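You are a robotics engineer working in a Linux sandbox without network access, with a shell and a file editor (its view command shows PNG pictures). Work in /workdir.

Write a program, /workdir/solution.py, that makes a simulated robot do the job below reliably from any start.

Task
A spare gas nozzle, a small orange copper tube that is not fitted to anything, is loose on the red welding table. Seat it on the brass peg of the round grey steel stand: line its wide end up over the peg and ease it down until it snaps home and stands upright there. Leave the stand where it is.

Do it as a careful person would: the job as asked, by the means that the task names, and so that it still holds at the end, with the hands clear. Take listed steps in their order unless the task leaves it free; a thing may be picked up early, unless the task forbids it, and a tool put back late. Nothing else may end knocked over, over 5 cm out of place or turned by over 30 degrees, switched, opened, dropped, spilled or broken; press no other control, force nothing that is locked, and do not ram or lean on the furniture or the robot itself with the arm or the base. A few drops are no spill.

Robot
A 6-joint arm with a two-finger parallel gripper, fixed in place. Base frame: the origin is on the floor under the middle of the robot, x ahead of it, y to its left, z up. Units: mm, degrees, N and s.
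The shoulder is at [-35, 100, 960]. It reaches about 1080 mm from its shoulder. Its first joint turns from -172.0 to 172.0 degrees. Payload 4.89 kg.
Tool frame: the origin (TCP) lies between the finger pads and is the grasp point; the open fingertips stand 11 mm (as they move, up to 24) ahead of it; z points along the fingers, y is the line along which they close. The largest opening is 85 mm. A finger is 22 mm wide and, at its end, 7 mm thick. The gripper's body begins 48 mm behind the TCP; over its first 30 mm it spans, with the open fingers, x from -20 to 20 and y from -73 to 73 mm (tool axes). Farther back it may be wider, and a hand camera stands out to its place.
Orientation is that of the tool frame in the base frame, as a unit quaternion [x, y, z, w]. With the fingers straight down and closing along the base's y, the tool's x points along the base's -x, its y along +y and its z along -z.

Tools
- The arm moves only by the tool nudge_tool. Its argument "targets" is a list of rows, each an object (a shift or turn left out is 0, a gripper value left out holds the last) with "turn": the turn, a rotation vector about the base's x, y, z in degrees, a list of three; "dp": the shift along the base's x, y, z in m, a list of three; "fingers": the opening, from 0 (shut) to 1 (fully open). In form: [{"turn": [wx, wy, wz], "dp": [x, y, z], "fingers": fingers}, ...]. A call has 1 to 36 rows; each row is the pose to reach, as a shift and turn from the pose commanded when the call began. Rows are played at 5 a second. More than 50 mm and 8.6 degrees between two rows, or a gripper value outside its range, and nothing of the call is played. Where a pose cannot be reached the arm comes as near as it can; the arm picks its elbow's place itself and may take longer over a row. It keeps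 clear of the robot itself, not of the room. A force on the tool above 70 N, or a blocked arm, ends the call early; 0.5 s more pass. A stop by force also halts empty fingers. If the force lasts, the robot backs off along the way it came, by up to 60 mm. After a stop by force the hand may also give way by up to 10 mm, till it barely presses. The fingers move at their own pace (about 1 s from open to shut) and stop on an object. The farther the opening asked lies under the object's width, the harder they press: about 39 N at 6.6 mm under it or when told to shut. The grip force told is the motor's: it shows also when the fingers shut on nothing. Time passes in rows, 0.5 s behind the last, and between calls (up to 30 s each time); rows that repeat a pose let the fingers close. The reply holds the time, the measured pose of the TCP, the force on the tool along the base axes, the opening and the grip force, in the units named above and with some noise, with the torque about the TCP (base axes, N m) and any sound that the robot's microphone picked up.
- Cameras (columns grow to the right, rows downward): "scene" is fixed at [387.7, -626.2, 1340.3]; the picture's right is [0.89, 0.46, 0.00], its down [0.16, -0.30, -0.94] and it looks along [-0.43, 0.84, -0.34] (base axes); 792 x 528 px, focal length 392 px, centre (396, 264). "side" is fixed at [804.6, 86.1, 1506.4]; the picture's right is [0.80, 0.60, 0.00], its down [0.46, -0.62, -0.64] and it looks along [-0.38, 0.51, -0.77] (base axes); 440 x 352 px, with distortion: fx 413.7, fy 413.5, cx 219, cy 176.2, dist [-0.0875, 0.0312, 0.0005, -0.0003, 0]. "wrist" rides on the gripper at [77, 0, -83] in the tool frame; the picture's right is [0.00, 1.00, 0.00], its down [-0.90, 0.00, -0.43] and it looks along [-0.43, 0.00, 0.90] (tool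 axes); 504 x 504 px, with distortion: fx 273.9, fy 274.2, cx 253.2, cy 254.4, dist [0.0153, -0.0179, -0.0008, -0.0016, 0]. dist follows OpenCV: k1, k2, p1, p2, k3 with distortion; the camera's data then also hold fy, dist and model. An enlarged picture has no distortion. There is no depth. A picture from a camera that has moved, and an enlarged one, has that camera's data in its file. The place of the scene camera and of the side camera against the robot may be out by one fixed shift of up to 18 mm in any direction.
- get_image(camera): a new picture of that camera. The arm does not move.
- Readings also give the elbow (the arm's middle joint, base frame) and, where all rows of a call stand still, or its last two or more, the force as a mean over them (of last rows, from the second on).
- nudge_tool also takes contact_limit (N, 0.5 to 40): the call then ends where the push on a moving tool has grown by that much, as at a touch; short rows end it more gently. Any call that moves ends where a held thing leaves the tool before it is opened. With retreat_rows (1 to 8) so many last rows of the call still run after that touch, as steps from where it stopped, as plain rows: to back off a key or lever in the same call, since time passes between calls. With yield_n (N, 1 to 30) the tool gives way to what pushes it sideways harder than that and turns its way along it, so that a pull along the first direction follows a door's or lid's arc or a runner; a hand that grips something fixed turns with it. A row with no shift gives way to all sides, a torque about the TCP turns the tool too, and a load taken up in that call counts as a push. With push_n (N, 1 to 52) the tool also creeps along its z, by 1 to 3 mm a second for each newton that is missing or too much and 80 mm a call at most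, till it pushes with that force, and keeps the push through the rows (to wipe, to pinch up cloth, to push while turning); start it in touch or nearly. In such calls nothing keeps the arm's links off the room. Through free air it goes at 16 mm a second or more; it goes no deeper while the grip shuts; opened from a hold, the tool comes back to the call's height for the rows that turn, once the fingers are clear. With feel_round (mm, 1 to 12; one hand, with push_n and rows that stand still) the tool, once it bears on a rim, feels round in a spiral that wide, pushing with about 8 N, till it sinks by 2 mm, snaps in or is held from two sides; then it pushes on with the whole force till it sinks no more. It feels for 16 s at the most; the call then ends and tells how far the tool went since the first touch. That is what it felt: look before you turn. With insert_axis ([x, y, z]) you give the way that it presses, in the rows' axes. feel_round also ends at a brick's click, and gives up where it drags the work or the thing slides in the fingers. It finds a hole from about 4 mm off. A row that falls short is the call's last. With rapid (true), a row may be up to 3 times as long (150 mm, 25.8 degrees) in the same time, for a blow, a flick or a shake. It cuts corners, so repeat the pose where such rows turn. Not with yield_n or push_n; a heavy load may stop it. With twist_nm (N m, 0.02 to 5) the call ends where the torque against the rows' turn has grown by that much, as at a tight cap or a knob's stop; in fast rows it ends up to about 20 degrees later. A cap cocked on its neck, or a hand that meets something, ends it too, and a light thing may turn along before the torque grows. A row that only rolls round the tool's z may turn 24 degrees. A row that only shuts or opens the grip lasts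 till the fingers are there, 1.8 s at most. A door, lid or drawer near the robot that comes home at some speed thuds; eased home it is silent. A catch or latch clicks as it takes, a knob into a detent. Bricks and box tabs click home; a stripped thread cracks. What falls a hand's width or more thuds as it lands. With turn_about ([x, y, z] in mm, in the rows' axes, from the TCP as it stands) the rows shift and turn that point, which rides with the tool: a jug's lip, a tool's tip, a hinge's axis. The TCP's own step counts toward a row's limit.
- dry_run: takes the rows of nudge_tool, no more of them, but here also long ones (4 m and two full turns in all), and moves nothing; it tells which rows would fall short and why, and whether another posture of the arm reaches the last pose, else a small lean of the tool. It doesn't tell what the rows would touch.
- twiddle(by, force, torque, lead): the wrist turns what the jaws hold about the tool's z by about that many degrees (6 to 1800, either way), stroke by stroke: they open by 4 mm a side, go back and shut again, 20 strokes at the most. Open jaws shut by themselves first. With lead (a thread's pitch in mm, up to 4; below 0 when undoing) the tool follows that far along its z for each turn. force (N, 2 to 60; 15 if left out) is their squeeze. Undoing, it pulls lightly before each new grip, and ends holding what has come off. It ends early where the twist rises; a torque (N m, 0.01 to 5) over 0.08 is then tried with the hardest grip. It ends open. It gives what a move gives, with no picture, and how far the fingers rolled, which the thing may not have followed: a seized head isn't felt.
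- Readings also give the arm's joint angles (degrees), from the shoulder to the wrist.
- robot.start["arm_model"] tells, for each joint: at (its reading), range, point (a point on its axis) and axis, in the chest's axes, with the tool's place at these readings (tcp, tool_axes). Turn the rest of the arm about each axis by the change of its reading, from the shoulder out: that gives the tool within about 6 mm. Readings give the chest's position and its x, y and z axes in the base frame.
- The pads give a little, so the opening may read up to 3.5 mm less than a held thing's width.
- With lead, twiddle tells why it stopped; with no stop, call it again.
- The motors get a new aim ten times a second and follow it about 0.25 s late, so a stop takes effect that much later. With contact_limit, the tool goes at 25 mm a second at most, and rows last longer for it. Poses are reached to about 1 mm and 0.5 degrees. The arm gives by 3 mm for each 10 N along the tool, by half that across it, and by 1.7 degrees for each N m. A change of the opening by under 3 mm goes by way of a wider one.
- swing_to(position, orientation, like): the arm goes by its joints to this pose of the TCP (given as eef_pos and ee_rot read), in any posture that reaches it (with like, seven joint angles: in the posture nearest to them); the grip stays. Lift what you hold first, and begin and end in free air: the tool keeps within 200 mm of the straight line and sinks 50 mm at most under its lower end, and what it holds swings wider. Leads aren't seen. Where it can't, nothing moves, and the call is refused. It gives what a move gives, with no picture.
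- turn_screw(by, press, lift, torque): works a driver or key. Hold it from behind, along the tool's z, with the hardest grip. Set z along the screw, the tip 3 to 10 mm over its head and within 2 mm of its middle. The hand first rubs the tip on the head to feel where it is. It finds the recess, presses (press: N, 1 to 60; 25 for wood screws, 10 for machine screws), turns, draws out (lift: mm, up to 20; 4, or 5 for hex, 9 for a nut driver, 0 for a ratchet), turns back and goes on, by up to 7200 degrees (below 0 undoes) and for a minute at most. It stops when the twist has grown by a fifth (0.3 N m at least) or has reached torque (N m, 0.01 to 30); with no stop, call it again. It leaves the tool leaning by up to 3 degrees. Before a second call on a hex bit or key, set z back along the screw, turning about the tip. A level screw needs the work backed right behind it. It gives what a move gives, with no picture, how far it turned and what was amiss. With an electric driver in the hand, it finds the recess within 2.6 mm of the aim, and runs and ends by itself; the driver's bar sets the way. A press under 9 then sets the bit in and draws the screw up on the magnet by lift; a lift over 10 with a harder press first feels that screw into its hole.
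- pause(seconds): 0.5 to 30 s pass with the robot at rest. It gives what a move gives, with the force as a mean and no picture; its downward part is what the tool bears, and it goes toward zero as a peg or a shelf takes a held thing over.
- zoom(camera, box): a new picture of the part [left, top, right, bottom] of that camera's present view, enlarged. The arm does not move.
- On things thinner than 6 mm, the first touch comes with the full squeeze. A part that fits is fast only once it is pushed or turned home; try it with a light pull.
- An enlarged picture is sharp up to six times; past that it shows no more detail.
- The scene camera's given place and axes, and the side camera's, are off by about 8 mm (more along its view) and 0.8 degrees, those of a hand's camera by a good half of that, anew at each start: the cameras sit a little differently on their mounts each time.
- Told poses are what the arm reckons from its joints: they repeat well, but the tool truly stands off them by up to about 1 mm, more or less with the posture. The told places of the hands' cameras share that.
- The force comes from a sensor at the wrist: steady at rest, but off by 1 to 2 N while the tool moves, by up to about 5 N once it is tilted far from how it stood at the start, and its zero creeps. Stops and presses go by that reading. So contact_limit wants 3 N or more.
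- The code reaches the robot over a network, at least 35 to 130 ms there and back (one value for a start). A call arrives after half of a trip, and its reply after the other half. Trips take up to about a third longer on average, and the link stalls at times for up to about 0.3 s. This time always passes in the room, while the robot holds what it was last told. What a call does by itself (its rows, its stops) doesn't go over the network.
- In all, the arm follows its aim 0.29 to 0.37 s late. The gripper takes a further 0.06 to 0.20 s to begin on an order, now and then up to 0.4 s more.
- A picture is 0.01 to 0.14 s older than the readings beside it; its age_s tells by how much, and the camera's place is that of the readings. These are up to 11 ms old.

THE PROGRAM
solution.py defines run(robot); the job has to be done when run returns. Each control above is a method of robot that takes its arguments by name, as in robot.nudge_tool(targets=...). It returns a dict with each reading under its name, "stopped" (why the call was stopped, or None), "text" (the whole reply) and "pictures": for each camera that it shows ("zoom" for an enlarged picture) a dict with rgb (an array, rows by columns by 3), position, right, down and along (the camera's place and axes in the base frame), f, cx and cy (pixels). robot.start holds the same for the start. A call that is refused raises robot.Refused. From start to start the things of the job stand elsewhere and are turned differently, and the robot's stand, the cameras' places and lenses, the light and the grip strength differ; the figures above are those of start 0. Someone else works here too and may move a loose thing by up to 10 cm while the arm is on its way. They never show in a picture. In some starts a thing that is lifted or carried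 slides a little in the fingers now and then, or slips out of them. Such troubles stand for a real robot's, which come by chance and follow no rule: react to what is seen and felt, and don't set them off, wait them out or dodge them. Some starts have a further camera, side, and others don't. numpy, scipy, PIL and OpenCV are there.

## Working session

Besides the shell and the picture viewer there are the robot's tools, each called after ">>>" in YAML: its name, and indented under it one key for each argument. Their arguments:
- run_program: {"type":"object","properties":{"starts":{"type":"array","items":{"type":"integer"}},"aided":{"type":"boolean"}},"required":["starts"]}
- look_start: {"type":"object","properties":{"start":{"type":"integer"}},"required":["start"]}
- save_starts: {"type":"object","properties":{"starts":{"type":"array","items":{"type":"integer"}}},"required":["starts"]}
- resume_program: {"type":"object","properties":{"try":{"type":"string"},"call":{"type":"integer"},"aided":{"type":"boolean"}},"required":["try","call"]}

Start 0 reads:
clock: 0.0
eef_pos: [246.3, 364.1, 1054.8]
ee_rot: [-0.002, 1.0, 0.001, 0.001]
wrist_force: [0.0, 0.0, 0.0]
wrist_torque: [0.0, 0.0, 0.0]
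gripper_width: 85.1
grip_force: 0.0
joint angles: [43.8, -13.4, 0.0, 114.6, 101.4, 90.0, 43.6]
elbow: [-16.0, -63.0, 1373.0]
chest position: [0.2, 0.0, 960.1]
chest axes: [[1.0, 0.0004, 0.0], [-0.0004, 1.0, 0.0], [0.0, 0.0, 1.0]]
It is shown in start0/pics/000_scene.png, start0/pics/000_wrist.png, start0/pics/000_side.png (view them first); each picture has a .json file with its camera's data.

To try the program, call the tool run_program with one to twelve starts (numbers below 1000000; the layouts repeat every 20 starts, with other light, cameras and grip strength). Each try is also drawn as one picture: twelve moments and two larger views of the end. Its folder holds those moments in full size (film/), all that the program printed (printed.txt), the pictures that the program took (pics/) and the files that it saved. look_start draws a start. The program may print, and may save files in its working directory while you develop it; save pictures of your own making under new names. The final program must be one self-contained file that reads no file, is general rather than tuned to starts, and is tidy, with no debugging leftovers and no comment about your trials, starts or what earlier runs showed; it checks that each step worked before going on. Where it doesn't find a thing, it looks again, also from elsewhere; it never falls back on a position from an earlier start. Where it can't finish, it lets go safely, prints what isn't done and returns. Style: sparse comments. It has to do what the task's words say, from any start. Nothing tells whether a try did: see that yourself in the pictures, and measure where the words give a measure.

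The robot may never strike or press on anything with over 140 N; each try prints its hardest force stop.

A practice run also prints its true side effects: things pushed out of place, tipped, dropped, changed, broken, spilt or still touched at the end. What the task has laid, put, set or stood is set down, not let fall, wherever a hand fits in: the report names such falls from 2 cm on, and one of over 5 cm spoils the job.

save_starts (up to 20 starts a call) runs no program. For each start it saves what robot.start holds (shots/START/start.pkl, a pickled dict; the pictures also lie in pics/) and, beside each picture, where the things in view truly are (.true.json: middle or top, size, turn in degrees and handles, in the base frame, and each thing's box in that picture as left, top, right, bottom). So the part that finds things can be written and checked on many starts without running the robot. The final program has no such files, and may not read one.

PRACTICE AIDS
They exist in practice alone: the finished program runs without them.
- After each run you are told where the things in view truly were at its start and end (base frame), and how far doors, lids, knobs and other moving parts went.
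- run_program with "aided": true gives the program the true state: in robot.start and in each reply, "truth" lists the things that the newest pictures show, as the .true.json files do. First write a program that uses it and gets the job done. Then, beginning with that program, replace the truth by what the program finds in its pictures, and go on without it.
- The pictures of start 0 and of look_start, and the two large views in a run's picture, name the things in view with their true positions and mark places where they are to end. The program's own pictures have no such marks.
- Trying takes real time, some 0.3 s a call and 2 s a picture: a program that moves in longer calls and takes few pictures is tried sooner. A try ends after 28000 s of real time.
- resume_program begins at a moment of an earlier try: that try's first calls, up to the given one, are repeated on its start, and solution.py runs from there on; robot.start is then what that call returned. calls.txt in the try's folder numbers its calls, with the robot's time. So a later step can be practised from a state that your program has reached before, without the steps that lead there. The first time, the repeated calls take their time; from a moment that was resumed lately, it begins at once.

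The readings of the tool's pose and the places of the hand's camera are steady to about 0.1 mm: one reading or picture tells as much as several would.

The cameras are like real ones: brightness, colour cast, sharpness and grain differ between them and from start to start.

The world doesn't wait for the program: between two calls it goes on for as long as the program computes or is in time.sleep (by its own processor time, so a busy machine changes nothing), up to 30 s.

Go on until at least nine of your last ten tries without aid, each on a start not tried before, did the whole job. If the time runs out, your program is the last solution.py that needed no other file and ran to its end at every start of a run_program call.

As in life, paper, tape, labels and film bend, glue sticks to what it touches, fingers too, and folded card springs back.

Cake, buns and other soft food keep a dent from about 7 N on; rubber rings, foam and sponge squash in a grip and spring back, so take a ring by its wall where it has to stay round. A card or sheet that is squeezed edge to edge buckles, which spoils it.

```bash
cd /workdir; ls -laR . | head -50; cat start0/pics/*.json; nproc; python3 -V
```

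```text
.:
total 16
drwxr-xr-x  4 agent agent 4096 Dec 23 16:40 .
drwxr-xr-x 22 root  root  4096 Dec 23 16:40 ..
drwxr-xr-x  2 agent agent 4096 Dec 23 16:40 pics
drwxr-xr-x  3 agent agent 4096 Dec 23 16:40 start0

./pics:
total 8
drwxr-xr-x 2 agent agent 4096 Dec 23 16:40 .
drwxr-xr-x 4 agent agent 4096 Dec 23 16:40 ..

./start0:
total 12
drwxr-xr-x 3 agent agent 4096 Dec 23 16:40 .
drwxr-xr-x 4 agent agent 4096 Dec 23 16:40 ..
drwxr-xr-x 2 agent agent 4096 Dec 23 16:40 pics

./start0/pics:
total 1072
drwxr-xr-x 2 agent agent   4096 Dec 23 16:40 .
drwxr-xr-x 3 agent agent   4096 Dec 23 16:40 ..
-rw-r--r-- 1 agent agent    196 Jan  1  1970 000_scene.json
-rw-r--r-- 1 agent agent 564178 Jan  1  1970 000_scene.png
-rw-r--r-- 1 agent agent    271 Jan  1  1970 000_side.json
-rw-r--r-- 1 agent agent 186300 Jan  1  1970 000_side.png
-rw-r--r-- 1 agent agent    272 Jan  1  1970 000_wrist.json
-rw-r--r-- 1 agent agent 321964 Jan  1  1970 000_wrist.png
{"position": [387.7, -626.2, 1340.3], "right": [0.8891, 0.4576, 0.0], "down": [0.1556, -0.3024, -0.9404], "along": [-0.4303, 0.8361, -0.3401], "f": 392.1, "cx": 396.0, "cy": 264.0, "age_s": 0.095}{"position": [804.6, 86.1, 1506.4], "right": [0.7981, 0.6025, 0.0], "down": [0.4648, -0.6157, -0.6363], "along": [-0.3834, 0.5078, -0.7714], "f": 413.7, "cx": 219.0, "cy": 176.2, "fy": 413.5, "dist": [-0.0875, 0.0312, 0.0005, -0.0003, 0], "model": "radial", "age_s": 0.1}{"position": [168.2, 363.3, 1137.8], "right": [-0.005, 1.0, 0.0004], "down": [0.9016, 0.0043, 0.4324], "along": [0.4324, 0.0025, -0.9016], "f": 273.9, "cx": 253.2, "cy": 254.4, "fy": 274.2, "dist": [0.0153, -0.0179, -0.0008, -0.0016, 0], "model": "radial", "age_s": 0.101}2
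Python 3.13.15
```

View /workdir/start0/pics/000_scene.png

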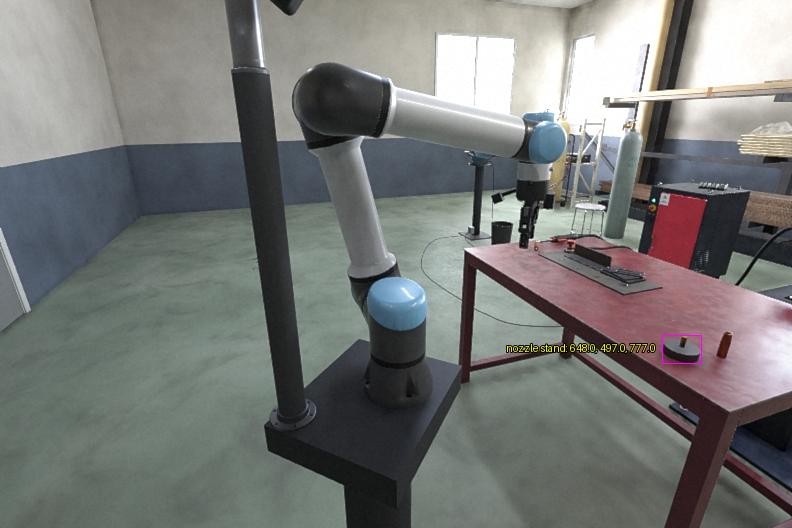

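View /workdir/start0/pics/000_wrist.png

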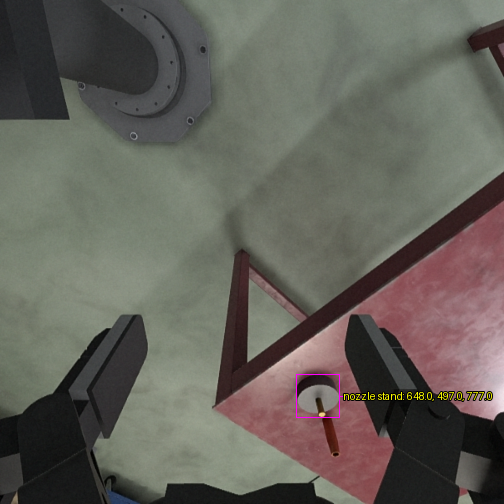

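View /workdir/start0/pics/000_side.png

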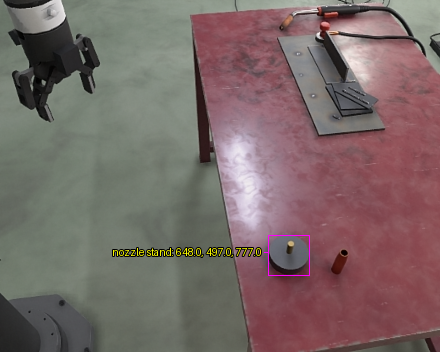

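>>> save_starts:
  starts: [0,1,2,3,4,5,6,7,8,9,10,11,12,13,14,15,16,17,18,19]

```text
shots/0: start.pkl, pics/000_scene.true.json, pics/000_wrist.true.json, pics/000_side.true.json
shots/1: start.pkl, pics/000_scene.true.json, pics/000_wrist.true.json, pics/000_side.true.json
shots/2: start.pkl, pics/000_scene.true.json, pics/000_wrist.true.json, pics/000_side.true.json
shots/3: start.pkl, pics/000_scene.true.json, pics/000_wrist.true.json, pics/000_side.true.json
shots/4: start.pkl, pics/000_scene.true.json, pics/000_wrist.true.json, pics/000_side.true.json
shots/5: start.pkl, pics/000_scene.true.json, pics/000_wrist.true.json, pics/000_side.true.json
shots/6: start.pkl, pics/000_scene.true.json, pics/000_wrist.true.json, pics/000_side.true.json
shots/7: start.pkl, pics/000_scene.true.json, pics/000_wrist.true.json, pics/000_side.true.json
shots/8: start.pkl, pics/000_scene.true.json, pics/000_wrist.true.json, pics/000_side.true.json
shots/9: start.pkl, pics/000_scene.true.json, pics/000_wrist.true.json, pics/000_side.true.json
shots/10: start.pkl, pics/000_scene.true.json, pics/000_wrist.true.json, pics/000_side.true.json
shots/11: start.pkl, pics/000_scene.true.json, pics/000_wrist.true.json, pics/000_side.true.json
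shots/12: start.pkl, pics/000_scene.true.json, pics/000_wrist.true.json, pics/000_side.true.json
shots/13: start.pkl, pics/000_scene.true.json, pics/000_wrist.true.json, pics/000_side.true.json
shots/14: start.pkl, pics/000_scene.true.json, pics/000_wrist.true.json, pics/000_side.true.json
shots/15: start.pkl, pics/000_scene.true.json, pics/000_wrist.true.json, pics/000_side.true.json
shots/16: start.pkl, pics/000_scene.true.json, pics/000_wrist.true.json, pics/000_side.true.json
shots/17: start.pkl, pics/000_scene.true.json, pics/000_wrist.true.json, pics/000_side.true.json
shots/18: start.pkl, pics/000_scene.true.json, pics/000_wrist.true.json, pics/000_side.true.json
shots/19: start.pkl, pics/000_scene.true.json, pics/000_wrist.true.json, pics/000_side.true.json
```

```bash
cd /workdir; cat shots/0/pics/*.true.json; echo; python3 -c "
import pickle,pprint
d=pickle.load(open('shots/0/start.pkl','rb'))
for k,v in d.items():
    if k=='pictures':
        for c,p in v.items(): print(c,{a:(b if a!='rgb' else b.shape) for a,b in p.items()})
    else: print(k,v)
"
for i in $(seq 0 19); do echo == $i; cat shots/$i/pics/000_scene.true.json; echo; done; pip list 2>/dev/null
```

```text
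{"time_s": 0.0, "things": [{"name": "nozzle stand", "centre": [648.0, 497.0, 777.0], "size": [80.0, 80.0, 54.0], "yaw": -4.0, "tilt": 0, "foot_top_z": [750.0, 804.0], "box": [662, 335, 701, 363]}]}{"time_s": 0.0, "things": [{"name": "nozzle stand", "centre": [648.0, 497.0, 777.0], "size": [80.0, 80.0, 54.0], "yaw": -4.0, "tilt": 0, "foot_top_z": [750.0, 804.0], "box": [268, 235, 309, 275]}]}{"time_s": 0.0, "things": [{"name": "nozzle stand", "centre": [648.0, 497.0, 777.0], "size": [80.0, 80.0, 54.0], "yaw": -4.0, "tilt": 0, "foot_top_z": [750.0, 804.0], "box": [296, 374, 339, 417]}]}
stopped None
text clock: 0.0
eef_pos: [246.3, 364.1, 1054.8]
ee_rot: [-0.002, 1.0, 0.001, 0.001]
wrist_force: [0.0, 0.0, 0.0]
wrist_torque: [0.0, 0.0, 0.0]
gripper_width: 85.1
grip_force: 0.0
joint angles: [43.8, -13.4, 0.0, 114.6, 101.4, 90.0, 43.6]
elbow: [-16.0, -63.0, 1373.0]
chest position: [0.2, 0.0, 960.1]
chest axes: [[1.0, 0.0004, 0.0], [-0.0004, 1.0, 0.0], [0.0, 0.0, 1.0]]
clock 0.0
eef_pos [246.3, 364.1, 1054.8]
ee_rot [-0.002, 1.0, 0.001, 0.001]
wrist_force [0.0, 0.0, 0.0]
wrist_torque [0.0, 0.0, 0.0]
gripper_width 85.1
grip_force 0.0
joint angles [43.8, -13.4, 0.0, 114.6, 101.4, 90.0, 43.6]
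elbow [-16.0, -63.0, 1373.0]
chest position [0.2, 0.0, 960.1]
chest axes [[1.0, 0.0004, 0.0], [-0.0004, 1.0, 0.0], [0.0, 0.0, 1.0]]
scene {'position': array([ 387.7, -626.2, 1340.3]), 'right': array([0.8891, 0.4576, 0.    ]), 'down': array([ 0.1556, -0.3024, -0.9404]), 'along': array([-0.4303,  0.8361, -0.3401]), 'f': 392.1, 'cx': 396.0, 'cy': 264.0, 'age_s': 0.095, 'rgb': (528, 792, 3)}
wrist {'position': array([ 168.2,  363.3, 1137.8]), 'right': array([-5.e-03,  1.e+00,  4.e-04]), 'down': array([0.9016, 0.0043, 0.4324]), 'along': array([ 0.4324,  0.0025, -0.9016]), 'f': 273.9, 'cx': 253.2, 'cy': 254.4, 'fy': 274.2, 'dist': array([ 0.0153, -0.0179, -0.0008, -0.0016,  0.    ]), 'model': 'radial', 'age_s': 0.101, 'rgb': (504, 504, 3)}
side {'position': array([ 804.6,   86.1, 1506.4]), 'right': array([0.7981, 0.6025, 0.    ]), 'down': array([ 0.4648, -0.6157, -0.6363]), 'along': array([-0.3834,  0.5078, -0.7714]), 'f': 413.7, 'cx': 219.0, 'cy': 176.2, 'fy': 413.5, 'dist': array([-0.0875,  0.0312,  0.0005, -0.0003,  0.    ]), 'model': 'radial', 'age_s': 0.1, 'rgb': (352, 440, 3)}
arm_model {'at': [43.78, -13.37, 0.0, 114.65, 101.37, 90.01, 43.63], 'range': [[-170.0, 170.0], [-95.0, 112.0], [0.0, 0.0], [2.0, 164.0], [-66.0, 273.0], [-170.0, 170.0], [-175.0, 175.0]], 'point': [[60.0, 0.0, 0.0], [-35.5, 99.6, 0.0], [-35.5, 99.6, 0.0], [-15.8, -62.9, 413.5], [261.8, 203.0, 336.8], [173.9, 294.7, 336.8], [246.2, 364.0, 237.0]], 'axis': [[0.0, 0.0, 1.0], [-0.6919, 0.722, 0.0], [0.0, 0.0, 0.0], [-0.6919, 0.722, 0.0], [0.6919, -0.722, 0.0], [-0.722, -0.6919, -0.0016], [0.0012, 0.001, -1.0]], 'slides': [False, False, False, False, False, False, False], 'tcp': [246.4, 364.2, 94.9], 'tool_axes': [[-1.0, -0.0027, -0.0013], [-0.0027, 1.0, 0.001], [0.0012, 0.001, -1.0]]}
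== 0
{"time_s": 0.0, "things": [{"name": "nozzle stand", "centre": [648.0, 497.0, 777.0], "size": [80.0, 80.0, 54.0], "yaw": -4.0, "tilt": 0, "foot_top_z": [750.0, 804.0], "box": [662, 335, 701, 363]}]}
== 1
{"time_s": 0.0, "things": [{"name": "nozzle stand", "centre": [631.0, 564.0, 777.0], "size": [80.0, 80.0, 54.0], "yaw": -88.0, "tilt": 0, "foot_top_z": [750.0, 804.0], "box": [439, 231, 460, 248]}]}
== 2
{"time_s": 0.0, "things": [{"name": "nozzle stand", "centre": [634.0, 499.0, 777.0], "size": [80.0, 80.0, 54.0], "yaw": -179.0, "tilt": 0, "foot_top_z": [750.0, 804.0], "box": [256, 267, 280, 286]}]}
== 3
{"time_s": 0.0, "things": [{"name": "nozzle stand", "centre": [716.0, 538.0, 777.0], "size": [80.0, 80.0, 54.0], "yaw": -61.0, "tilt": 0, "foot_top_z": [750.0, 804.0], "box": [274, 339, 315, 381]}, {"name": "thin test plate", "centre": [530.0, 675.0, 769.0], "size": [115.0, 80.0, 6.0], "yaw": -50.0, "tilt": 0, "foot_top_z": [766.0, 772.0], "box": [304, 438, 354, 523]}, {"name": "thick test plate", "centre": [531.0, 668.0, 762.0], "size": [130.0, 90.0, 8.0], "yaw": -42.0, "tilt": 0, "foot_top_z": [758.0, 766.0], "box": [298, 428, 364, 528]}, {"name": "welded test plate", "centre": [547.0, 681.0, 774.0], "size": [110.0, 55.0, 5.0], "yaw": -7.0, "tilt": 0, "foot_top_z": [772.0, 777.0], "box": [283, 441, 351, 515]}, {"name": "steel base plate", "centre": [430.0, 725.0, 754.0], "size": [470.0, 185.0, 8.0], "yaw": -45.0, "tilt": 0, "foot_top_z": [750.0, 758.0], "box": [289, 388, 415, 528]}]}
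== 4
{"time_s": 0.0, "things": [{"name": "nozzle stand", "centre": [467.0, 588.0, 777.0], "size": [80.0, 80.0, 54.0], "yaw": 146.0, "tilt": 0, "foot_top_z": [750.0, 804.0], "box": [394, 248, 434, 288]}]}
== 5
{"time_s": 0.0, "things": [{"name": "nozzle stand", "centre": [595.0, 672.0, 777.0], "size": [80.0, 80.0, 54.0], "yaw": 5.0, "tilt": 0, "foot_top_z": [750.0, 804.0], "box": [316, 306, 355, 341]}]}
== 6
{"time_s": 0.0, "things": [{"name": "nozzle stand", "centre": [794.0, 672.0, 777.0], "size": [80.0, 80.0, 54.0], "yaw": 153.0, "tilt": 0, "foot_top_z": [750.0, 804.0], "box": [236, 224, 257, 240]}, {"name": "new gas nozzle", "centre": [742.0, 460.0, 785.0], "size": [21.0, 20.0, 70.0], "yaw": -45.0, "tilt": 0, "foot_top_z": [750.0, 820.0], "box": [262, 236, 270, 255]}]}
== 7
{"time_s": 0.0, "things": [{"name": "nozzle stand", "centre": [436.0, 818.0, 777.0], "size": [80.0, 80.0, 54.0], "yaw": -63.0, "tilt": 0, "foot_top_z": [750.0, 804.0], "box": [272, 298, 309, 333]}]}
== 8
{"time_s": 0.0, "things": [{"name": "nozzle stand", "centre": [697.0, 474.0, 777.0], "size": [80.0, 80.0, 54.0], "yaw": -122.0, "tilt": 0, "foot_top_z": [750.0, 804.0], "box": [606, 405, 639, 431]}]}
== 9
{"time_s": 0.0, "things": [{"name": "nozzle stand", "centre": [711.0, 682.0, 777.0], "size": [80.0, 80.0, 54.0], "yaw": 139.0, "tilt": 0, "foot_top_z": [750.0, 804.0], "box": [331, 297, 351, 314]}]}
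== 10
{"time_s": 0.0, "things": [{"name": "nozzle stand", "centre": [793.0, 433.0, 777.0], "size": [80.0, 80.0, 54.0], "yaw": -10.0, "tilt": 0, "foot_top_z": [750.0, 804.0], "box": [368, 368, 404, 402]}, {"name": "new gas nozzle", "centre": [742.0, 177.0, 785.0], "size": [21.0, 20.0, 70.0], "yaw": -45.0, "tilt": 0, "foot_top_z": [750.0, 820.0], "box": [494, 352, 505, 383]}]}
== 11
{"time_s": 0.0, "things": [{"name": "nozzle stand", "centre": [641.0, 584.0, 777.0], "size": [80.0, 80.0, 54.0], "yaw": -144.0, "tilt": 0, "foot_top_z": [750.0, 804.0], "box": [401, 245, 421, 262]}]}
== 12
{"time_s": 0.0, "things": [{"name": "nozzle stand", "centre": [610.0, 691.0, 777.0], "size": [80.0, 80.0, 54.0], "yaw": 146.0, "tilt": 0, "foot_top_z": [750.0, 804.0], "box": [199, 217, 225, 237]}]}
== 13
{"time_s": 0.0, "things": [{"name": "nozzle stand", "centre": [845.0, 640.0, 777.0], "size": [80.0, 80.0, 54.0], "yaw": 142.0, "tilt": 0, "foot_top_z": [750.0, 804.0], "box": [268, 223, 318, 270]}, {"name": "new gas nozzle", "centre": [813.0, 530.0, 785.0], "size": [21.0, 20.0, 70.0], "yaw": -45.0, "tilt": 0, "foot_top_z": [750.0, 820.0], "box": [353, 214, 367, 247]}]}
== 14
{"time_s": 0.0, "things": [{"name": "nozzle stand", "centre": [633.0, 504.0, 777.0], "size": [80.0, 80.0, 54.0], "yaw": 10.0, "tilt": 0, "foot_top_z": [750.0, 804.0], "box": [298, 269, 320, 288]}]}
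== 15
{"time_s": 0.0, "things": [{"name": "nozzle stand", "centre": [581.0, 542.0, 777.0], "size": [80.0, 80.0, 54.0], "yaw": 156.0, "tilt": 0, "foot_top_z": [750.0, 804.0], "box": [421, 157, 445, 178]}]}
== 16
{"time_s": 0.0, "things": [{"name": "nozzle stand", "centre": [645.0, 641.0, 777.0], "size": [80.0, 80.0, 54.0], "yaw": 52.0, "tilt": 0, "foot_top_z": [750.0, 804.0], "box": [305, 404, 355, 457]}]}
== 17
{"time_s": 0.0, "things": [{"name": "nozzle stand", "centre": [723.0, 624.0, 777.0], "size": [80.0, 80.0, 54.0], "yaw": 127.0, "tilt": 0, "foot_top_z": [750.0, 804.0], "box": [667, 365, 699, 386]}, {"name": "new gas nozzle", "centre": [672.0, 530.0, 785.0], "size": [21.0, 20.0, 70.0], "yaw": -45.0, "tilt": 0, "foot_top_z": [750.0, 820.0], "box": [676, 371, 687, 394]}]}
== 18
{"time_s": 0.0, "things": [{"name": "nozzle stand", "centre": [538.0, 548.0, 777.0], "size": [80.0, 80.0, 54.0], "yaw": -111.0, "tilt": 0, "foot_top_z": [750.0, 804.0], "box": [342, 408, 361, 428]}]}
== 19
{"time_s": 0.0, "things": [{"name": "nozzle stand", "centre": [512.0, 509.0, 777.0], "size": [80.0, 80.0, 54.0], "yaw": 50.0, "tilt": 0, "foot_top_z": [750.0, 804.0], "box": [425, 381, 477, 436]}]}
```

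```bash
cd /workdir; python3 -c "
import pickle,json,glob,numpy as np,cv2
for i in range(20):
    d=pickle.load(open(f'shots/{i}/start.pkl','rb'))
    print(i,d['eef_pos'],d['ee_rot'],d['joint angles'],d['chest position'],list(d['pictures']))
    th={}
    for f in glob.glob(f'shots/{i}/pics/*.true.json'):
        for t in json.load(open(f))['things']: th[t['name']]=(t['centre'],t['size'],t['tilt'])
    print('    ',th)
    for c,p in d['pictures'].items(): print('      ',c,p['position'],p['rgb'].shape,p['f'])
for k in range(5):
    rows=[]
    for i in range(k*4,k*4+4):
        d=pickle.load(open(f'shots/{i}/start.pkl','rb'))
        ims=[]
        for c,w in (('scene',720),('wrist',480),('side',600)):
            im=cv2.resize(d['pictures'][c]['rgb'],(w,480),interpolation=cv2.INTER_AREA) if c in d['pictures'] else np.zeros((480,w,3),np.uint8)
            ims.append(im)
        r=np.hstack(ims).copy(); cv2.putText(r,str(i),(10,30),0,1,(255,255,0),2); rows.append(r)
    cv2.imwrite(f'm{k}.png',np.vstack(rows)[:,:,::-1])
"
```

```text
0 [246.3, 364.1, 1054.8] [-0.002, 1.0, 0.001, 0.001] [43.8, -13.4, 0.0, 114.6, 101.4, 90.0, 43.6] [0.2, 0.0, 960.1] ['scene', 'wrist', 'side']
     {'nozzle stand': ([648.0, 497.0, 777.0], [80.0, 80.0, 54.0], 0)}
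       scene [ 387.7 -626.2 1340.3] (528, 792, 3) 392.1
       wrist [ 168.2  363.3 1137.8] (504, 504, 3) 273.9
       side [ 804.6   86.1 1506.4] (352, 440, 3) 413.7
1 [358.5, 313.0, 1011.5] [-0.003, 1.0, -0.003, 0.0] [28.5, -7.9, 0.0, 116.9, 108.8, 90.3, 28.2] [-0.1, -0.1, 960.0] ['scene', 'wrist', 'side']
     {'nozzle stand': ([631.0, 564.0, 777.0], [80.0, 80.0, 54.0], 0)}
       scene [ 224.  -625.4 1336.3] (528, 792, 3) 341.2
       wrist [ 282.3  313.  1094.5] (504, 504, 3) 273.9
       side [1081.6  519.9 1437.6] (352, 440, 3) 429.8
2 [180.9, 502.0, 1099.2] [0.0, 1.0, 0.0, 0.0] [61.4, 1.2, 0.0, 95.2, 96.4, 90.0, 61.4] [-0.2, -0.2, 959.9] ['scene', 'wrist', 'side']
     {'nozzle stand': ([634.0, 499.0, 777.0], [80.0, 80.0, 54.0], 0)}
       scene [  71.1 -485.9 1337.1] (528, 792, 3) 314.8
       wrist [ 103.   503.  1182.3] (504, 504, 3) 273.9
       side [ 638.1   27.9 1538.8] (352, 440, 3) 349.6
3 [365.8, 378.0, 1022.0] [0.0, 1.0, 0.0, 0.0] [35.0, -0.8, 0.0, 108.7, 107.9, 90.0, 35.0] [0.1, 0.1, 959.8] ['scene', 'wrist', 'side']
     {'nozzle stand': ([716.0, 538.0, 777.0], [80.0, 80.0, 54.0], 0), 'thin test plate': ([530.0, 675.0, 769.0], [115.0, 80.0, 6.0], 0), 'thick test plate': ([531.0, 668.0, 762.0], [130.0, 90.0, 8.0], 0), 'welded test plate': ([547.0, 681.0, 774.0], [110.0, 55.0, 5.0], 0), 'steel base plate': ([430.0, 725.0, 754.0], [470.0, 185.0, 8.0], 0)}
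       scene [ 408.2  636.  1486.5] (528, 792, 3) 355.5
       wrist [ 288.8  379.1 1105. ] (504, 504, 3) 273.9
       side [ 975.2  603.9 1543.1] (352, 440, 3) 345.1
4 [342.3, 402.2, 1023.4] [0.0, 1.0, 0.0, -0.001] [39.1, -0.1, 0.0, 107.8, 107.7, 89.9, 39.1] [0.2, 0.0, 960.0] ['scene', 'wrist', 'side']
     {'nozzle stand': ([467.0, 588.0, 777.0], [80.0, 80.0, 54.0], 0)}
       scene [ 230.9  505.6 1324.3] (528, 792, 3) 308.8
       wrist [ 265.1  401.1 1106.2] (504, 504, 3) 273.9
       side [  18.5  677.8 1441.3] (352, 440, 3) 417.5
5 [310.6, 302.9, 1078.0] [0.0, 1.0, 0.0, 0.0] [30.5, -16.4, 0.0, 113.3, 97.0, 90.0, 30.5] [0.1, -0.0, 959.8] ['scene', 'wrist', 'side']
     {'nozzle stand': ([595.0, 672.0, 777.0], [80.0, 80.0, 54.0], 0)}
       scene [  71.7  644.8 1332.4] (528, 792, 3) 358.3
       wrist [ 232.9  303.8 1161. ] (504, 504, 3) 273.9
       side [ 720.7 -112.  1299.7] (352, 440, 3) 404.5
6 [419.1, 366.2, 1017.7] [0.0, 1.0, 0.0, 0.0] [30.4, 3.2, 0.0, 105.4, 108.5, 90.0, 30.4] [0.1, -0.0, 960.1] ['scene', 'wrist', 'side']
     {'nozzle stand': ([794.0, 672.0, 777.0], [80.0, 80.0, 54.0], 0), 'new gas nozzle': ([742.0, 460.0, 785.0], [21.0, 20.0, 70.0], 0)}
       scene [  70.1 -634.8 1336.8] (528, 792, 3) 345.5
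       wrist [ 341.9  364.7 1100.4] (504, 504, 3) 273.9
       side [ 228.7  733.5 1474.6] (352, 440, 3) 429.8
7 [22.2, 497.8, 1087.4] [0.0, 1.0, 0.0, 0.0] [78.8, -1.0, 0.0, 99.1, 98.2, 90.0, 78.7] [0.0, -0.1, 959.9] ['scene', 'wrist', 'side']
     {'nozzle stand': ([436.0, 818.0, 777.0], [80.0, 80.0, 54.0], 0)}
       scene [ 220.6  648.3 1481.6] (528, 792, 3) 302.7
       wrist [ -53.3  498.4 1170.1] (504, 504, 3) 273.9
       side [ 775.9 1097.7 1896.2] (352, 440, 3) 429.8
8 [290.7, 341.1, 1030.4] [0.0, 1.0, 0.0, 0.0] [37.0, -12.1, 0.0, 117.3, 105.3, 90.0, 36.9] [0.1, -0.1, 959.9] ['scene', 'wrist', 'side']
     {'nozzle stand': ([697.0, 474.0, 777.0], [80.0, 80.0, 54.0], 0)}
       scene [ 388.5 -624.1 1325. ] (528, 792, 3) 295.7
       wrist [ 214.8  341.1 1113.2] (504, 504, 3) 273.9
       side [ -16.9  603.6 1336.3] (352, 440, 3) 429.8
9 [81.2, 546.8, 1088.4] [0.0, 1.0, 0.0, 0.0] [73.6, 5.7, 0.0, 92.0, 97.7, 90.0, 73.6] [-0.1, -0.2, 960.0] ['scene', 'wrist', 'side']
     {'nozzle stand': ([711.0, 682.0, 777.0], [80.0, 80.0, 54.0], 0)}
       scene [  66.  -627.8 1342.3] (528, 792, 3) 388.3
       wrist [   3.7  545.8 1170.9] (504, 504, 3) 273.9
       side [1005.7  244.2 1460.2] (352, 440, 3) 409.7
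10 [558.9, -44.0, 1040.9] [-0.001, 1.0, 0.0, 0.0] [-20.6, 0.5, 0.0, 104.6, 105.1, 90.0, -20.7] [0.2, -0.2, 960.0] ['scene', 'wrist', 'side']
     {'nozzle stand': ([793.0, 433.0, 777.0], [80.0, 80.0, 54.0], 0), 'new gas nozzle': ([742.0, 177.0, 785.0], [21.0, 20.0, 70.0], 0)}
       scene [  75.3  641.7 1339.9] (528, 792, 3) 402.7
       wrist [ 482.6  -44.6 1123.7] (504, 504, 3) 273.9
       side [ 816.1  850.1 1349. ] (352, 440, 3) 404.9
11 [553.8, 80.4, 1075.5] [0.001, 1.0, 0.001, -0.001] [-6.4, -0.5, 0.0, 100.4, 99.8, 89.9, -6.2] [-0.1, 0.1, 960.0] ['scene', 'wrist', 'side']
     {'nozzle stand': ([641.0, 584.0, 777.0], [80.0, 80.0, 54.0], 0)}
       scene [ 403.5 -624.7 1337.3] (528, 792, 3) 342.8
       wrist [ 475.3   79.8 1158.1] (504, 504, 3) 273.9
       side [ 291.   810.9 1445.9] (352, 440, 3) 418.7
12 [396.1, 428.4, 1079.2] [0.0, 1.0, 0.0, 0.0] [37.6, 5.5, 0.0, 93.7, 99.1, 90.0, 37.6] [-0.1, -0.1, 960.0] ['scene', 'wrist', 'side']
     {'nozzle stand': ([610.0, 691.0, 777.0], [80.0, 80.0, 54.0], 0)}
       scene [  67.9 -634.6 1494. ] (528, 792, 3) 407.9
       wrist [ 318.3  428.  1161.9] (504, 504, 3) 273.9
       side [1058.6  535.7 1395. ] (352, 440, 3) 429.8
13 [536.8, 310.7, 998.8] [-0.001, 1.0, 0.001, 0.001] [19.5, 11.5, 0.0, 98.8, 110.4, 89.9, 19.3] [-0.2, 0.0, 959.9] ['scene', 'wrist', 'side']
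     {'nozzle stand': ([845.0, 640.0, 777.0], [80.0, 80.0, 54.0], 0), 'new gas nozzle': ([813.0, 530.0, 785.0], [21.0, 20.0, 70.0], 0)}
       scene [ 413.9  643.8 1325.9] (528, 792, 3) 408.6
       wrist [ 460.9  309.8 1081.3] (504, 504, 3) 273.9
       side [ 866.2  897.  1507.8] (352, 440, 3) 423.4
14 [115.6, 513.0, 1033.8] [0.0, 1.0, 0.0, 0.0] [68.8, 2.9, 0.0, 103.2, 106.1, 90.0, 68.7] [-0.0, 0.1, 959.8] ['scene', 'wrist', 'side']
     {'nozzle stand': ([633.0, 504.0, 777.0], [80.0, 80.0, 54.0], 0)}
       scene [  67.2 -630.2 1339. ] (528, 792, 3) 367.2
       wrist [  39.4  513.8 1116.5] (504, 504, 3) 273.9
       side [ 786.9  911.7 1493.1] (352, 440, 3) 406.4
15 [408.6, 388.6, 1014.6] [0.0, 1.0, 0.0, 0.0] [33.2, 4.5, 0.0, 104.4, 108.9, 90.0, 33.2] [-0.1, -0.1, 959.8] ['scene', 'wrist', 'side']
     {'nozzle stand': ([581.0, 542.0, 777.0], [80.0, 80.0, 54.0], 0)}
       scene [ 223.7 -628.4 1331.8] (528, 792, 3) 377.8
       wrist [ 332.8  389.5 1097.3] (504, 504, 3) 273.9
       side [ 117.8  716.7 1411. ] (352, 440, 3) 429.8
16 [553.2, 89.9, 1066.8] [0.001, 1.0, 0.0, 0.001] [-5.2, -0.3, 0.0, 101.5, 101.3, 90.0, -5.1] [0.0, 0.1, 959.8] ['scene', 'wrist', 'side']
     {'nozzle stand': ([645.0, 641.0, 777.0], [80.0, 80.0, 54.0], 0)}
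       scene [ 242.6  642.9 1334.3] (528, 792, 3) 375.6
       wrist [ 476.8   90.7 1149.5] (504, 504, 3) 273.9
       side [ 868.6   -9.5 1521.6] (352, 440, 3) 429.8
17 [358.8, 355.7, 1028.1] [0.0, 1.0, 0.0, 0.0] [33.2, -4.1, 0.0, 111.0, 106.9, 90.0, 33.2] [0.1, -0.1, 959.8] ['scene', 'wrist', 'side']
     {'nozzle stand': ([723.0, 624.0, 777.0], [80.0, 80.0, 54.0], 0), 'new gas nozzle': ([672.0, 530.0, 785.0], [21.0, 20.0, 70.0], 0)}
       scene [  42.  -623.1 1345.5] (528, 792, 3) 302.3
       wrist [ 283.1  355.5 1110.8] (504, 504, 3) 273.9
       side [ 995.   634.6 1500.6] (352, 440, 3) 366.2
18 [559.2, -37.5, 1060.0] [0.001, 1.0, 0.001, 0.001] [-19.9, -0.1, 0.0, 102.3, 102.2, 89.9, -19.8] [0.1, -0.1, 960.0] ['scene', 'wrist', 'side']
     {'nozzle stand': ([538.0, 548.0, 777.0], [80.0, 80.0, 54.0], 0)}
       scene [ 231.8 -624.2 1507.7] (528, 792, 3) 309.1
       wrist [ 481.   -37.7 1142.8] (504, 504, 3) 273.9
       side [ 808.8 -301.4 1389.1] (352, 440, 3) 429.8
19 [545.1, 130.1, 1027.2] [0.0, 1.0, 0.0, 0.001] [-0.5, 1.3, 0.0, 105.9, 107.2, 90.0, -0.5] [0.0, 0.1, 960.1] ['scene', 'wrist', 'side']
     {'nozzle stand': ([512.0, 509.0, 777.0], [80.0, 80.0, 54.0], 0)}
       scene [ 240.7  646.  1330.9] (528, 792, 3) 364.5
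       wrist [ 468.9  129.9 1110.2] (504, 504, 3) 273.9
       side [ 174.4  819.7 1300.5] (352, 440, 3) 429.8
```

View /workdir/m0.png

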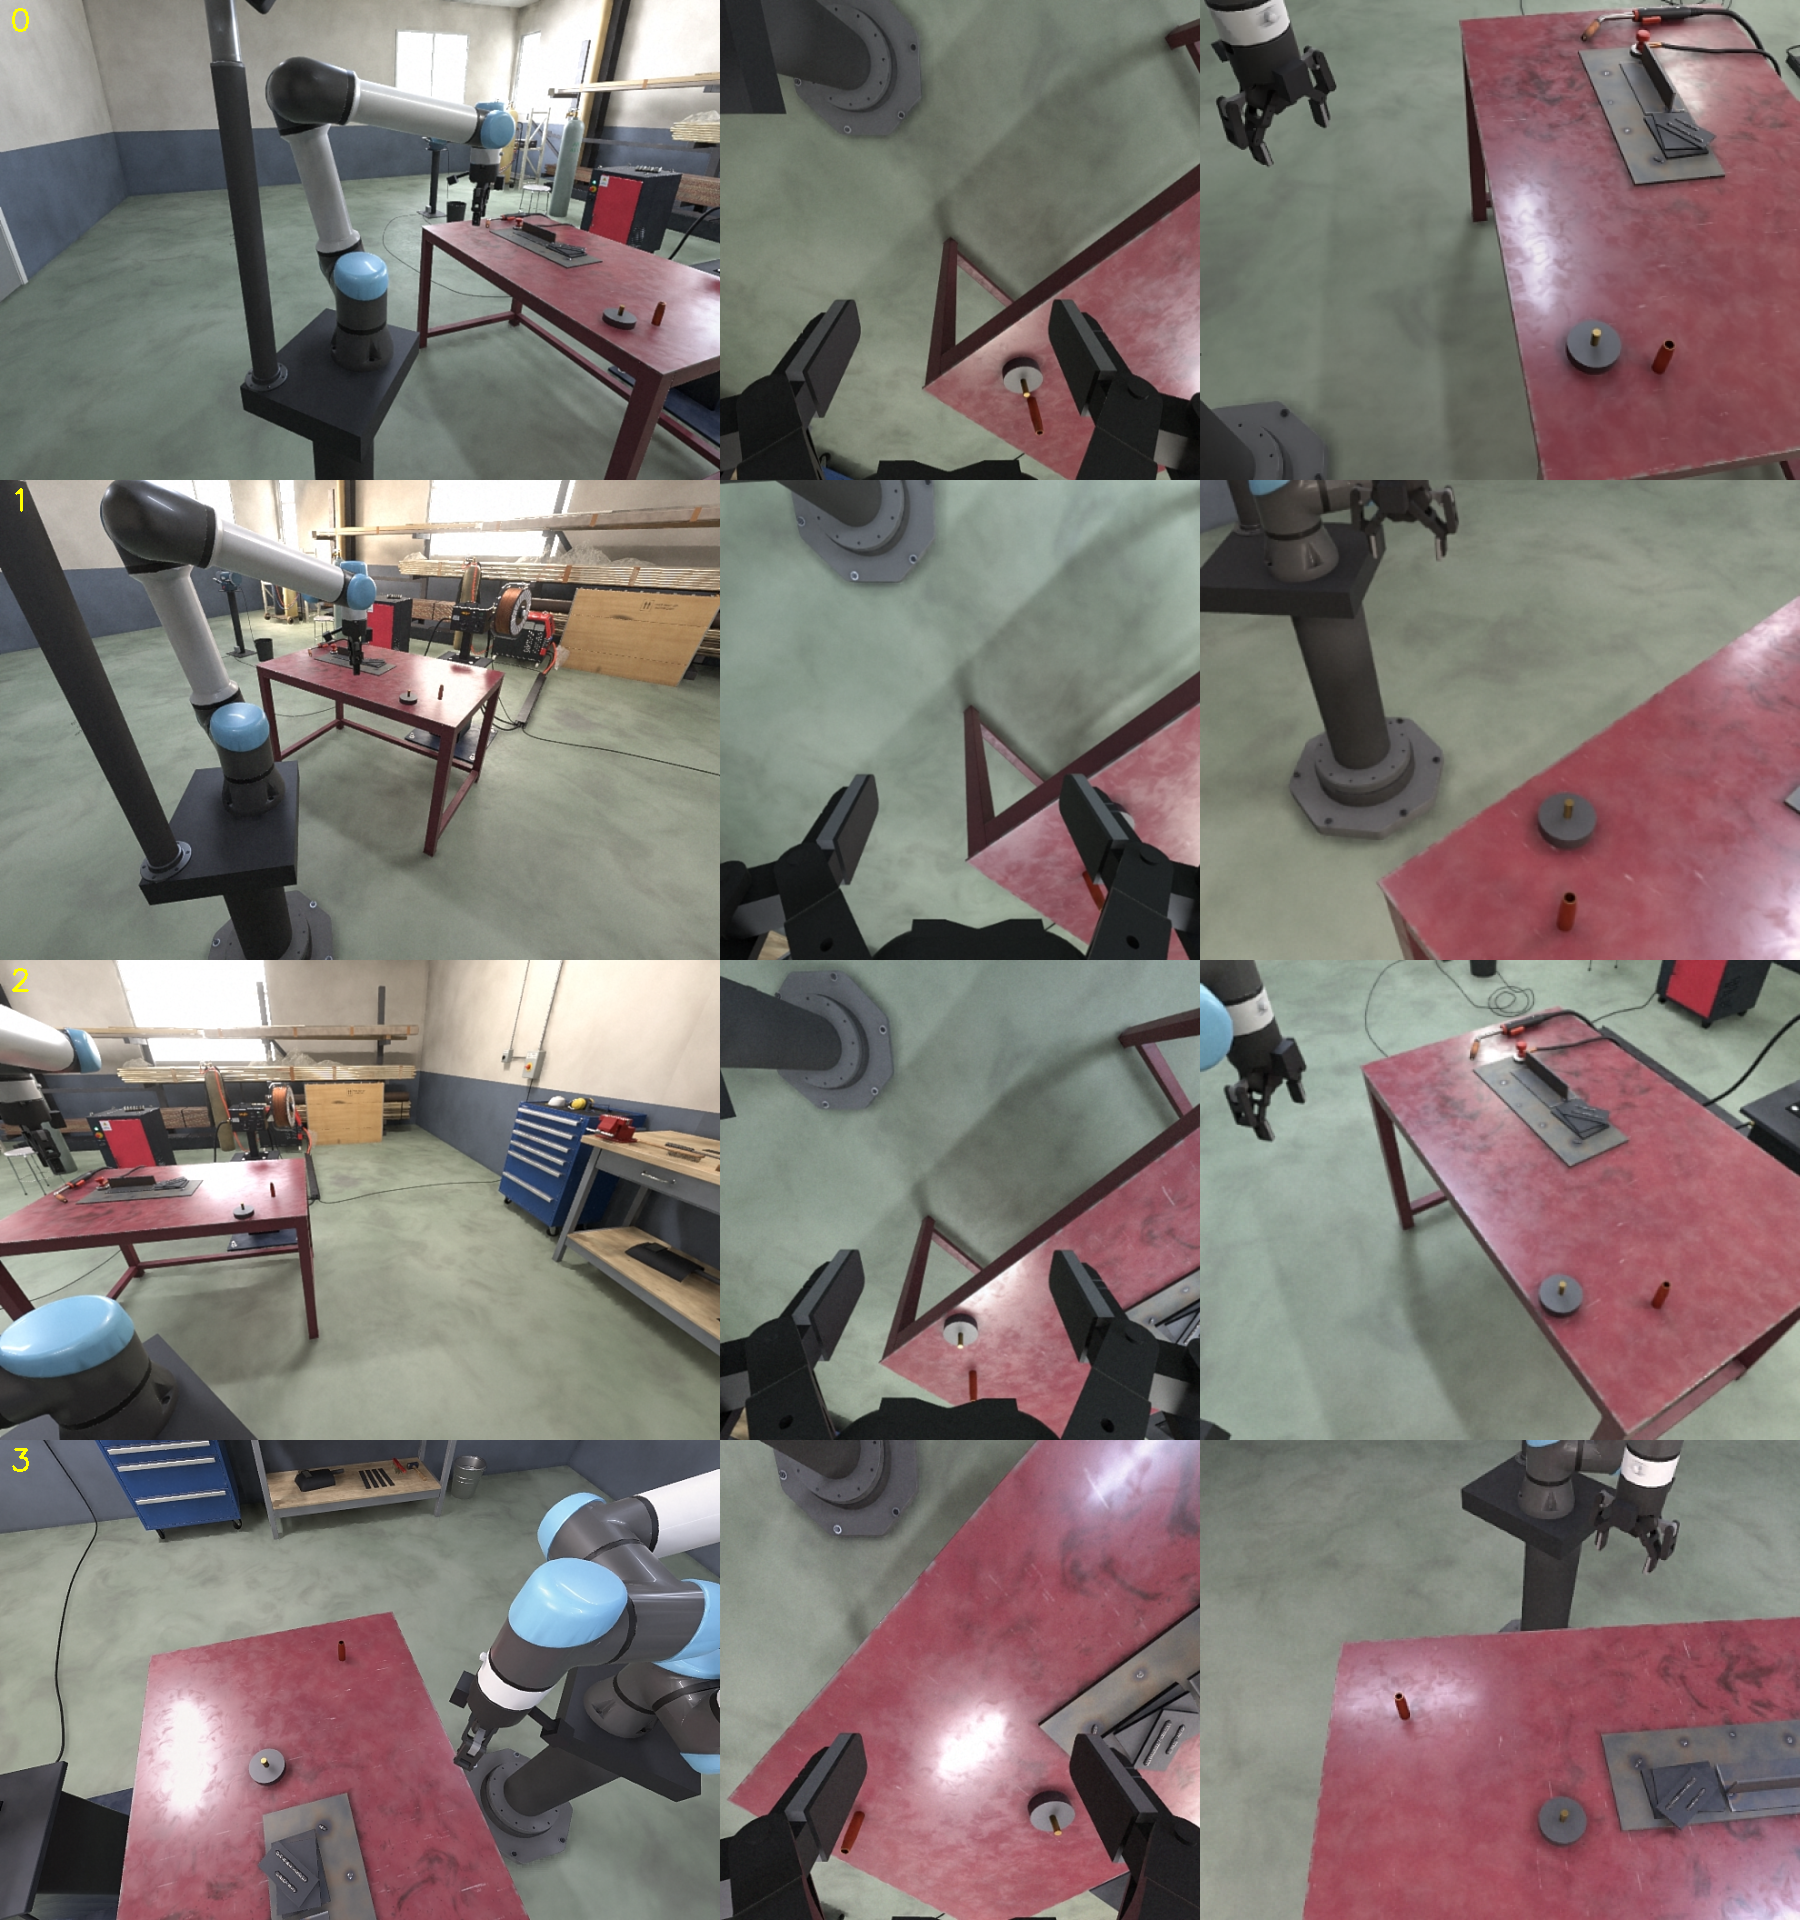

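View /workdir/m1.png

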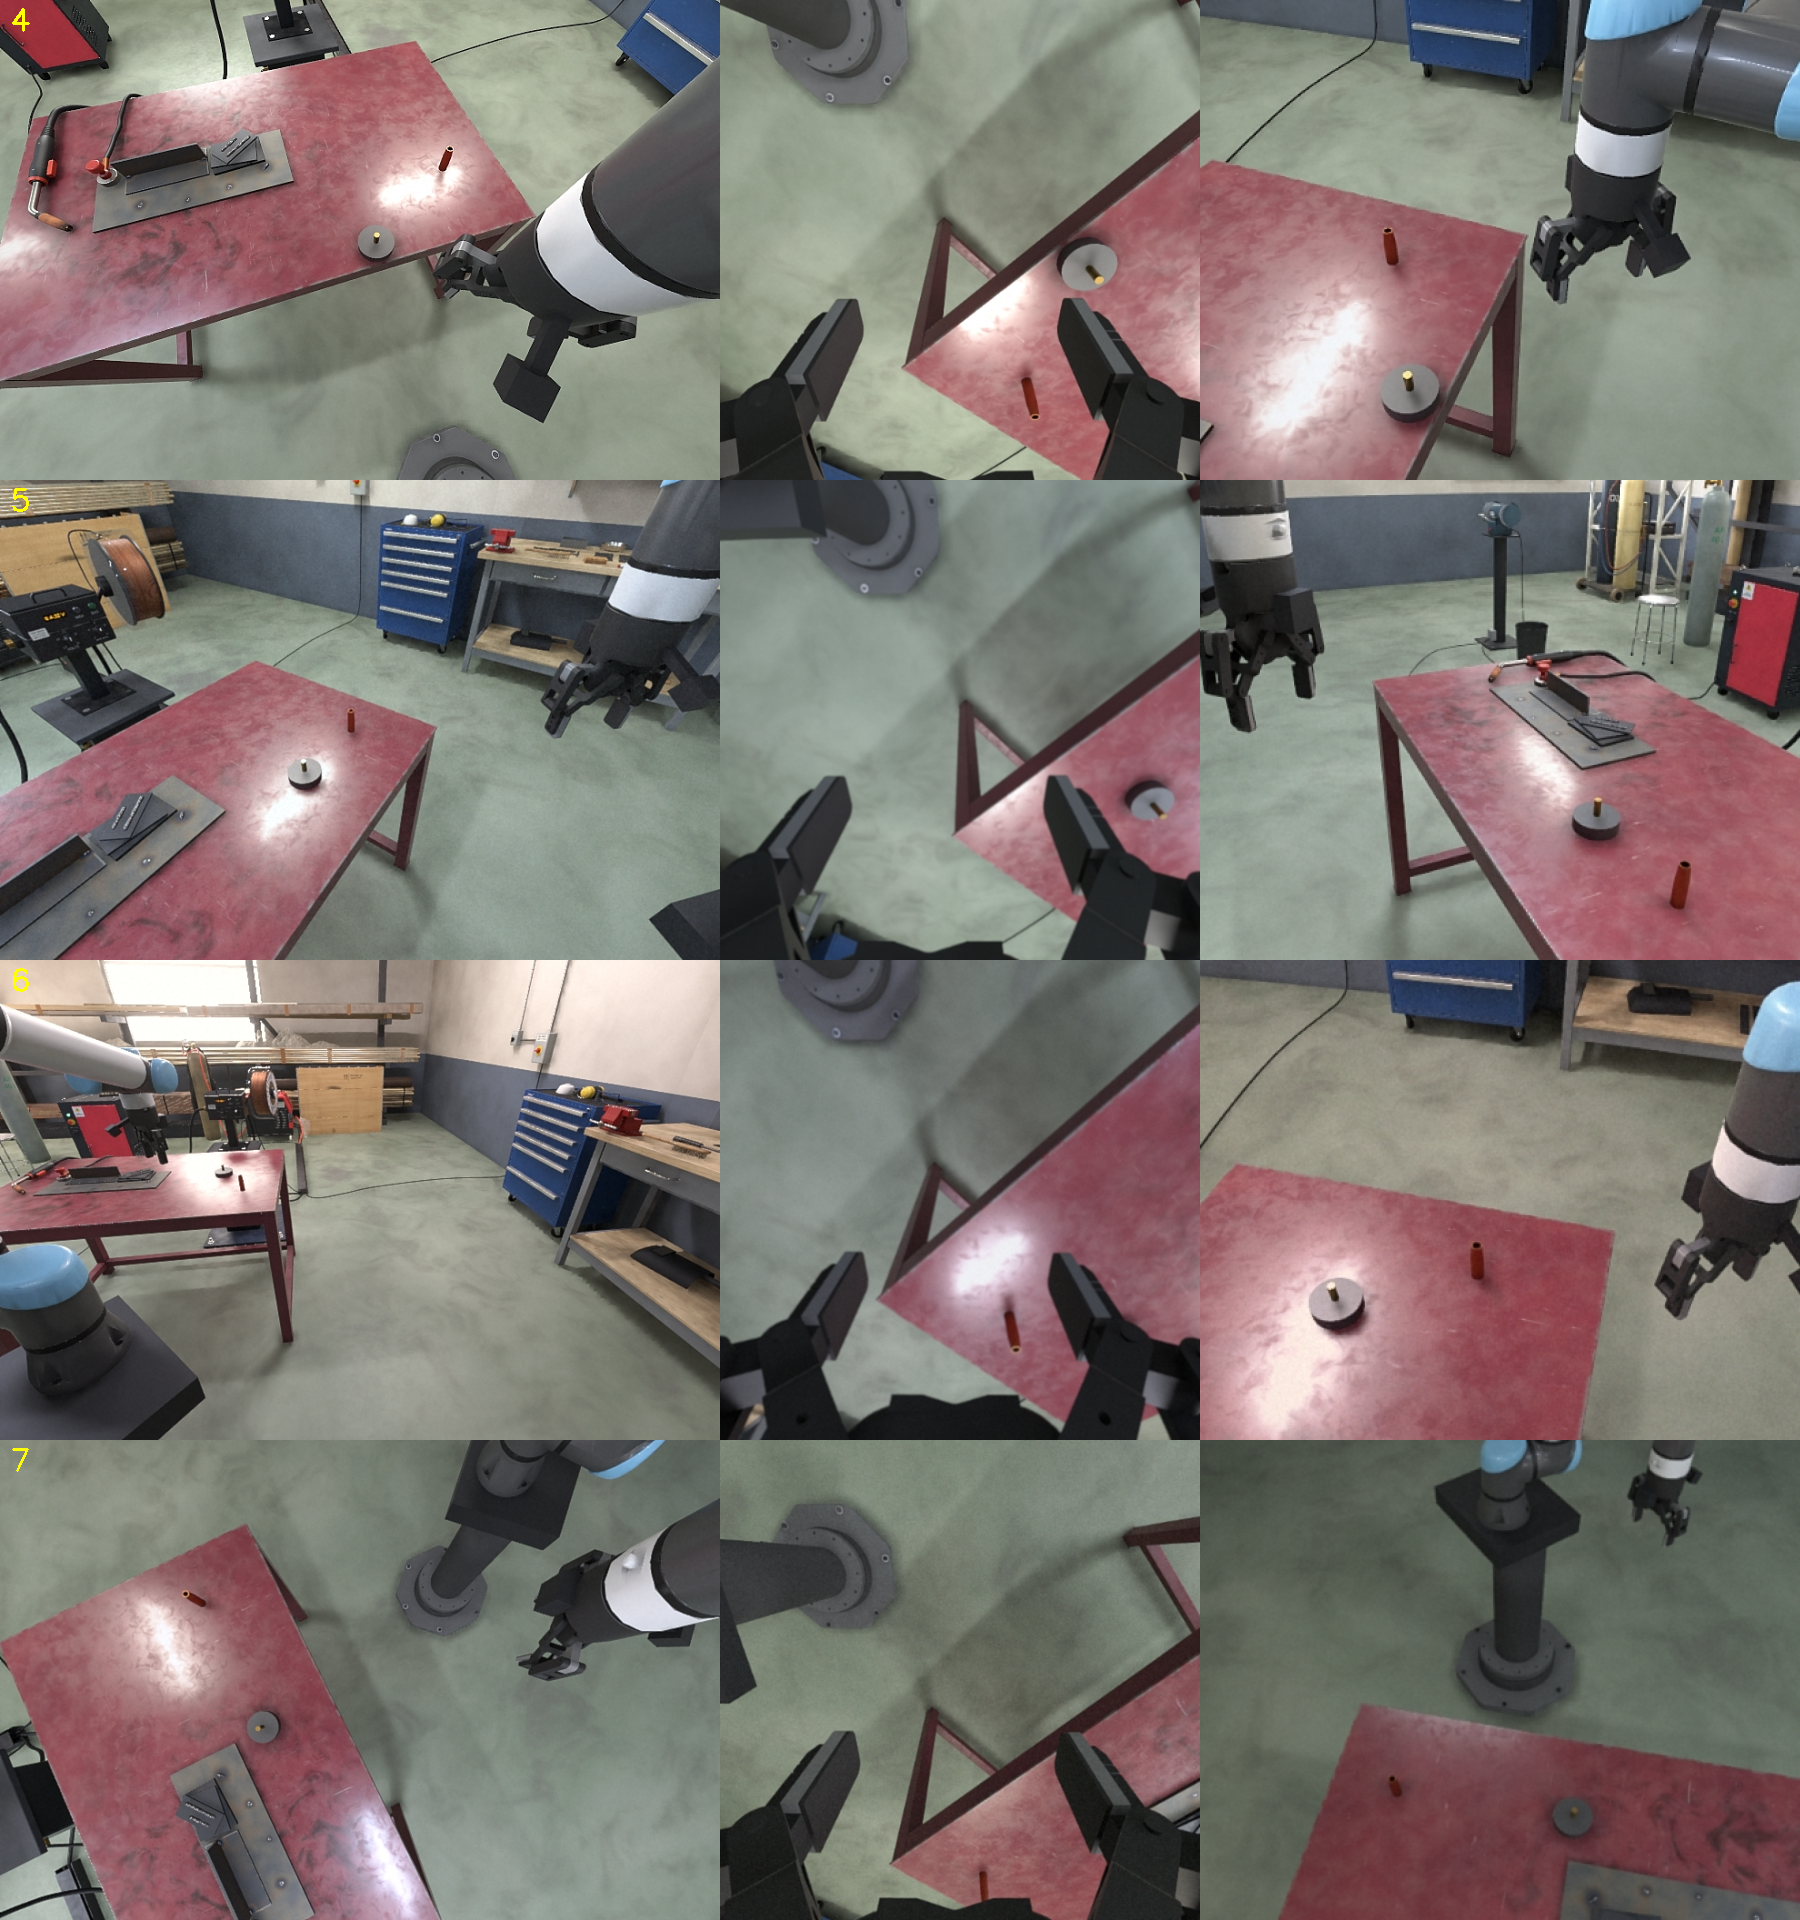

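```bash
cd /workdir; python3 -c "
import pickle,json,glob,numpy as np,cv2
rows=[];cur=[]
for i in range(8,20):
    d=pickle.load(open(f'shots/{i}/start.pkl','rb'))
    ims=[]
    for c,w in (('scene',495),('side',412)):
        im=cv2.resize(d['pictures'][c]['rgb'],(w,330),interpolation=cv2.INTER_AREA)
        ims.append(im)
    r=np.hstack(ims).copy(); cv2.putText(r,str(i),(10,30),0,1,(255,255,0),2); cur.append(r)
    if len(cur)==2: rows.append(np.hstack(cur)); cur=[]
cv2.imwrite('m2.png',np.vstack(rows)[:,:,::-1])
"
```

```text
(no output)
```

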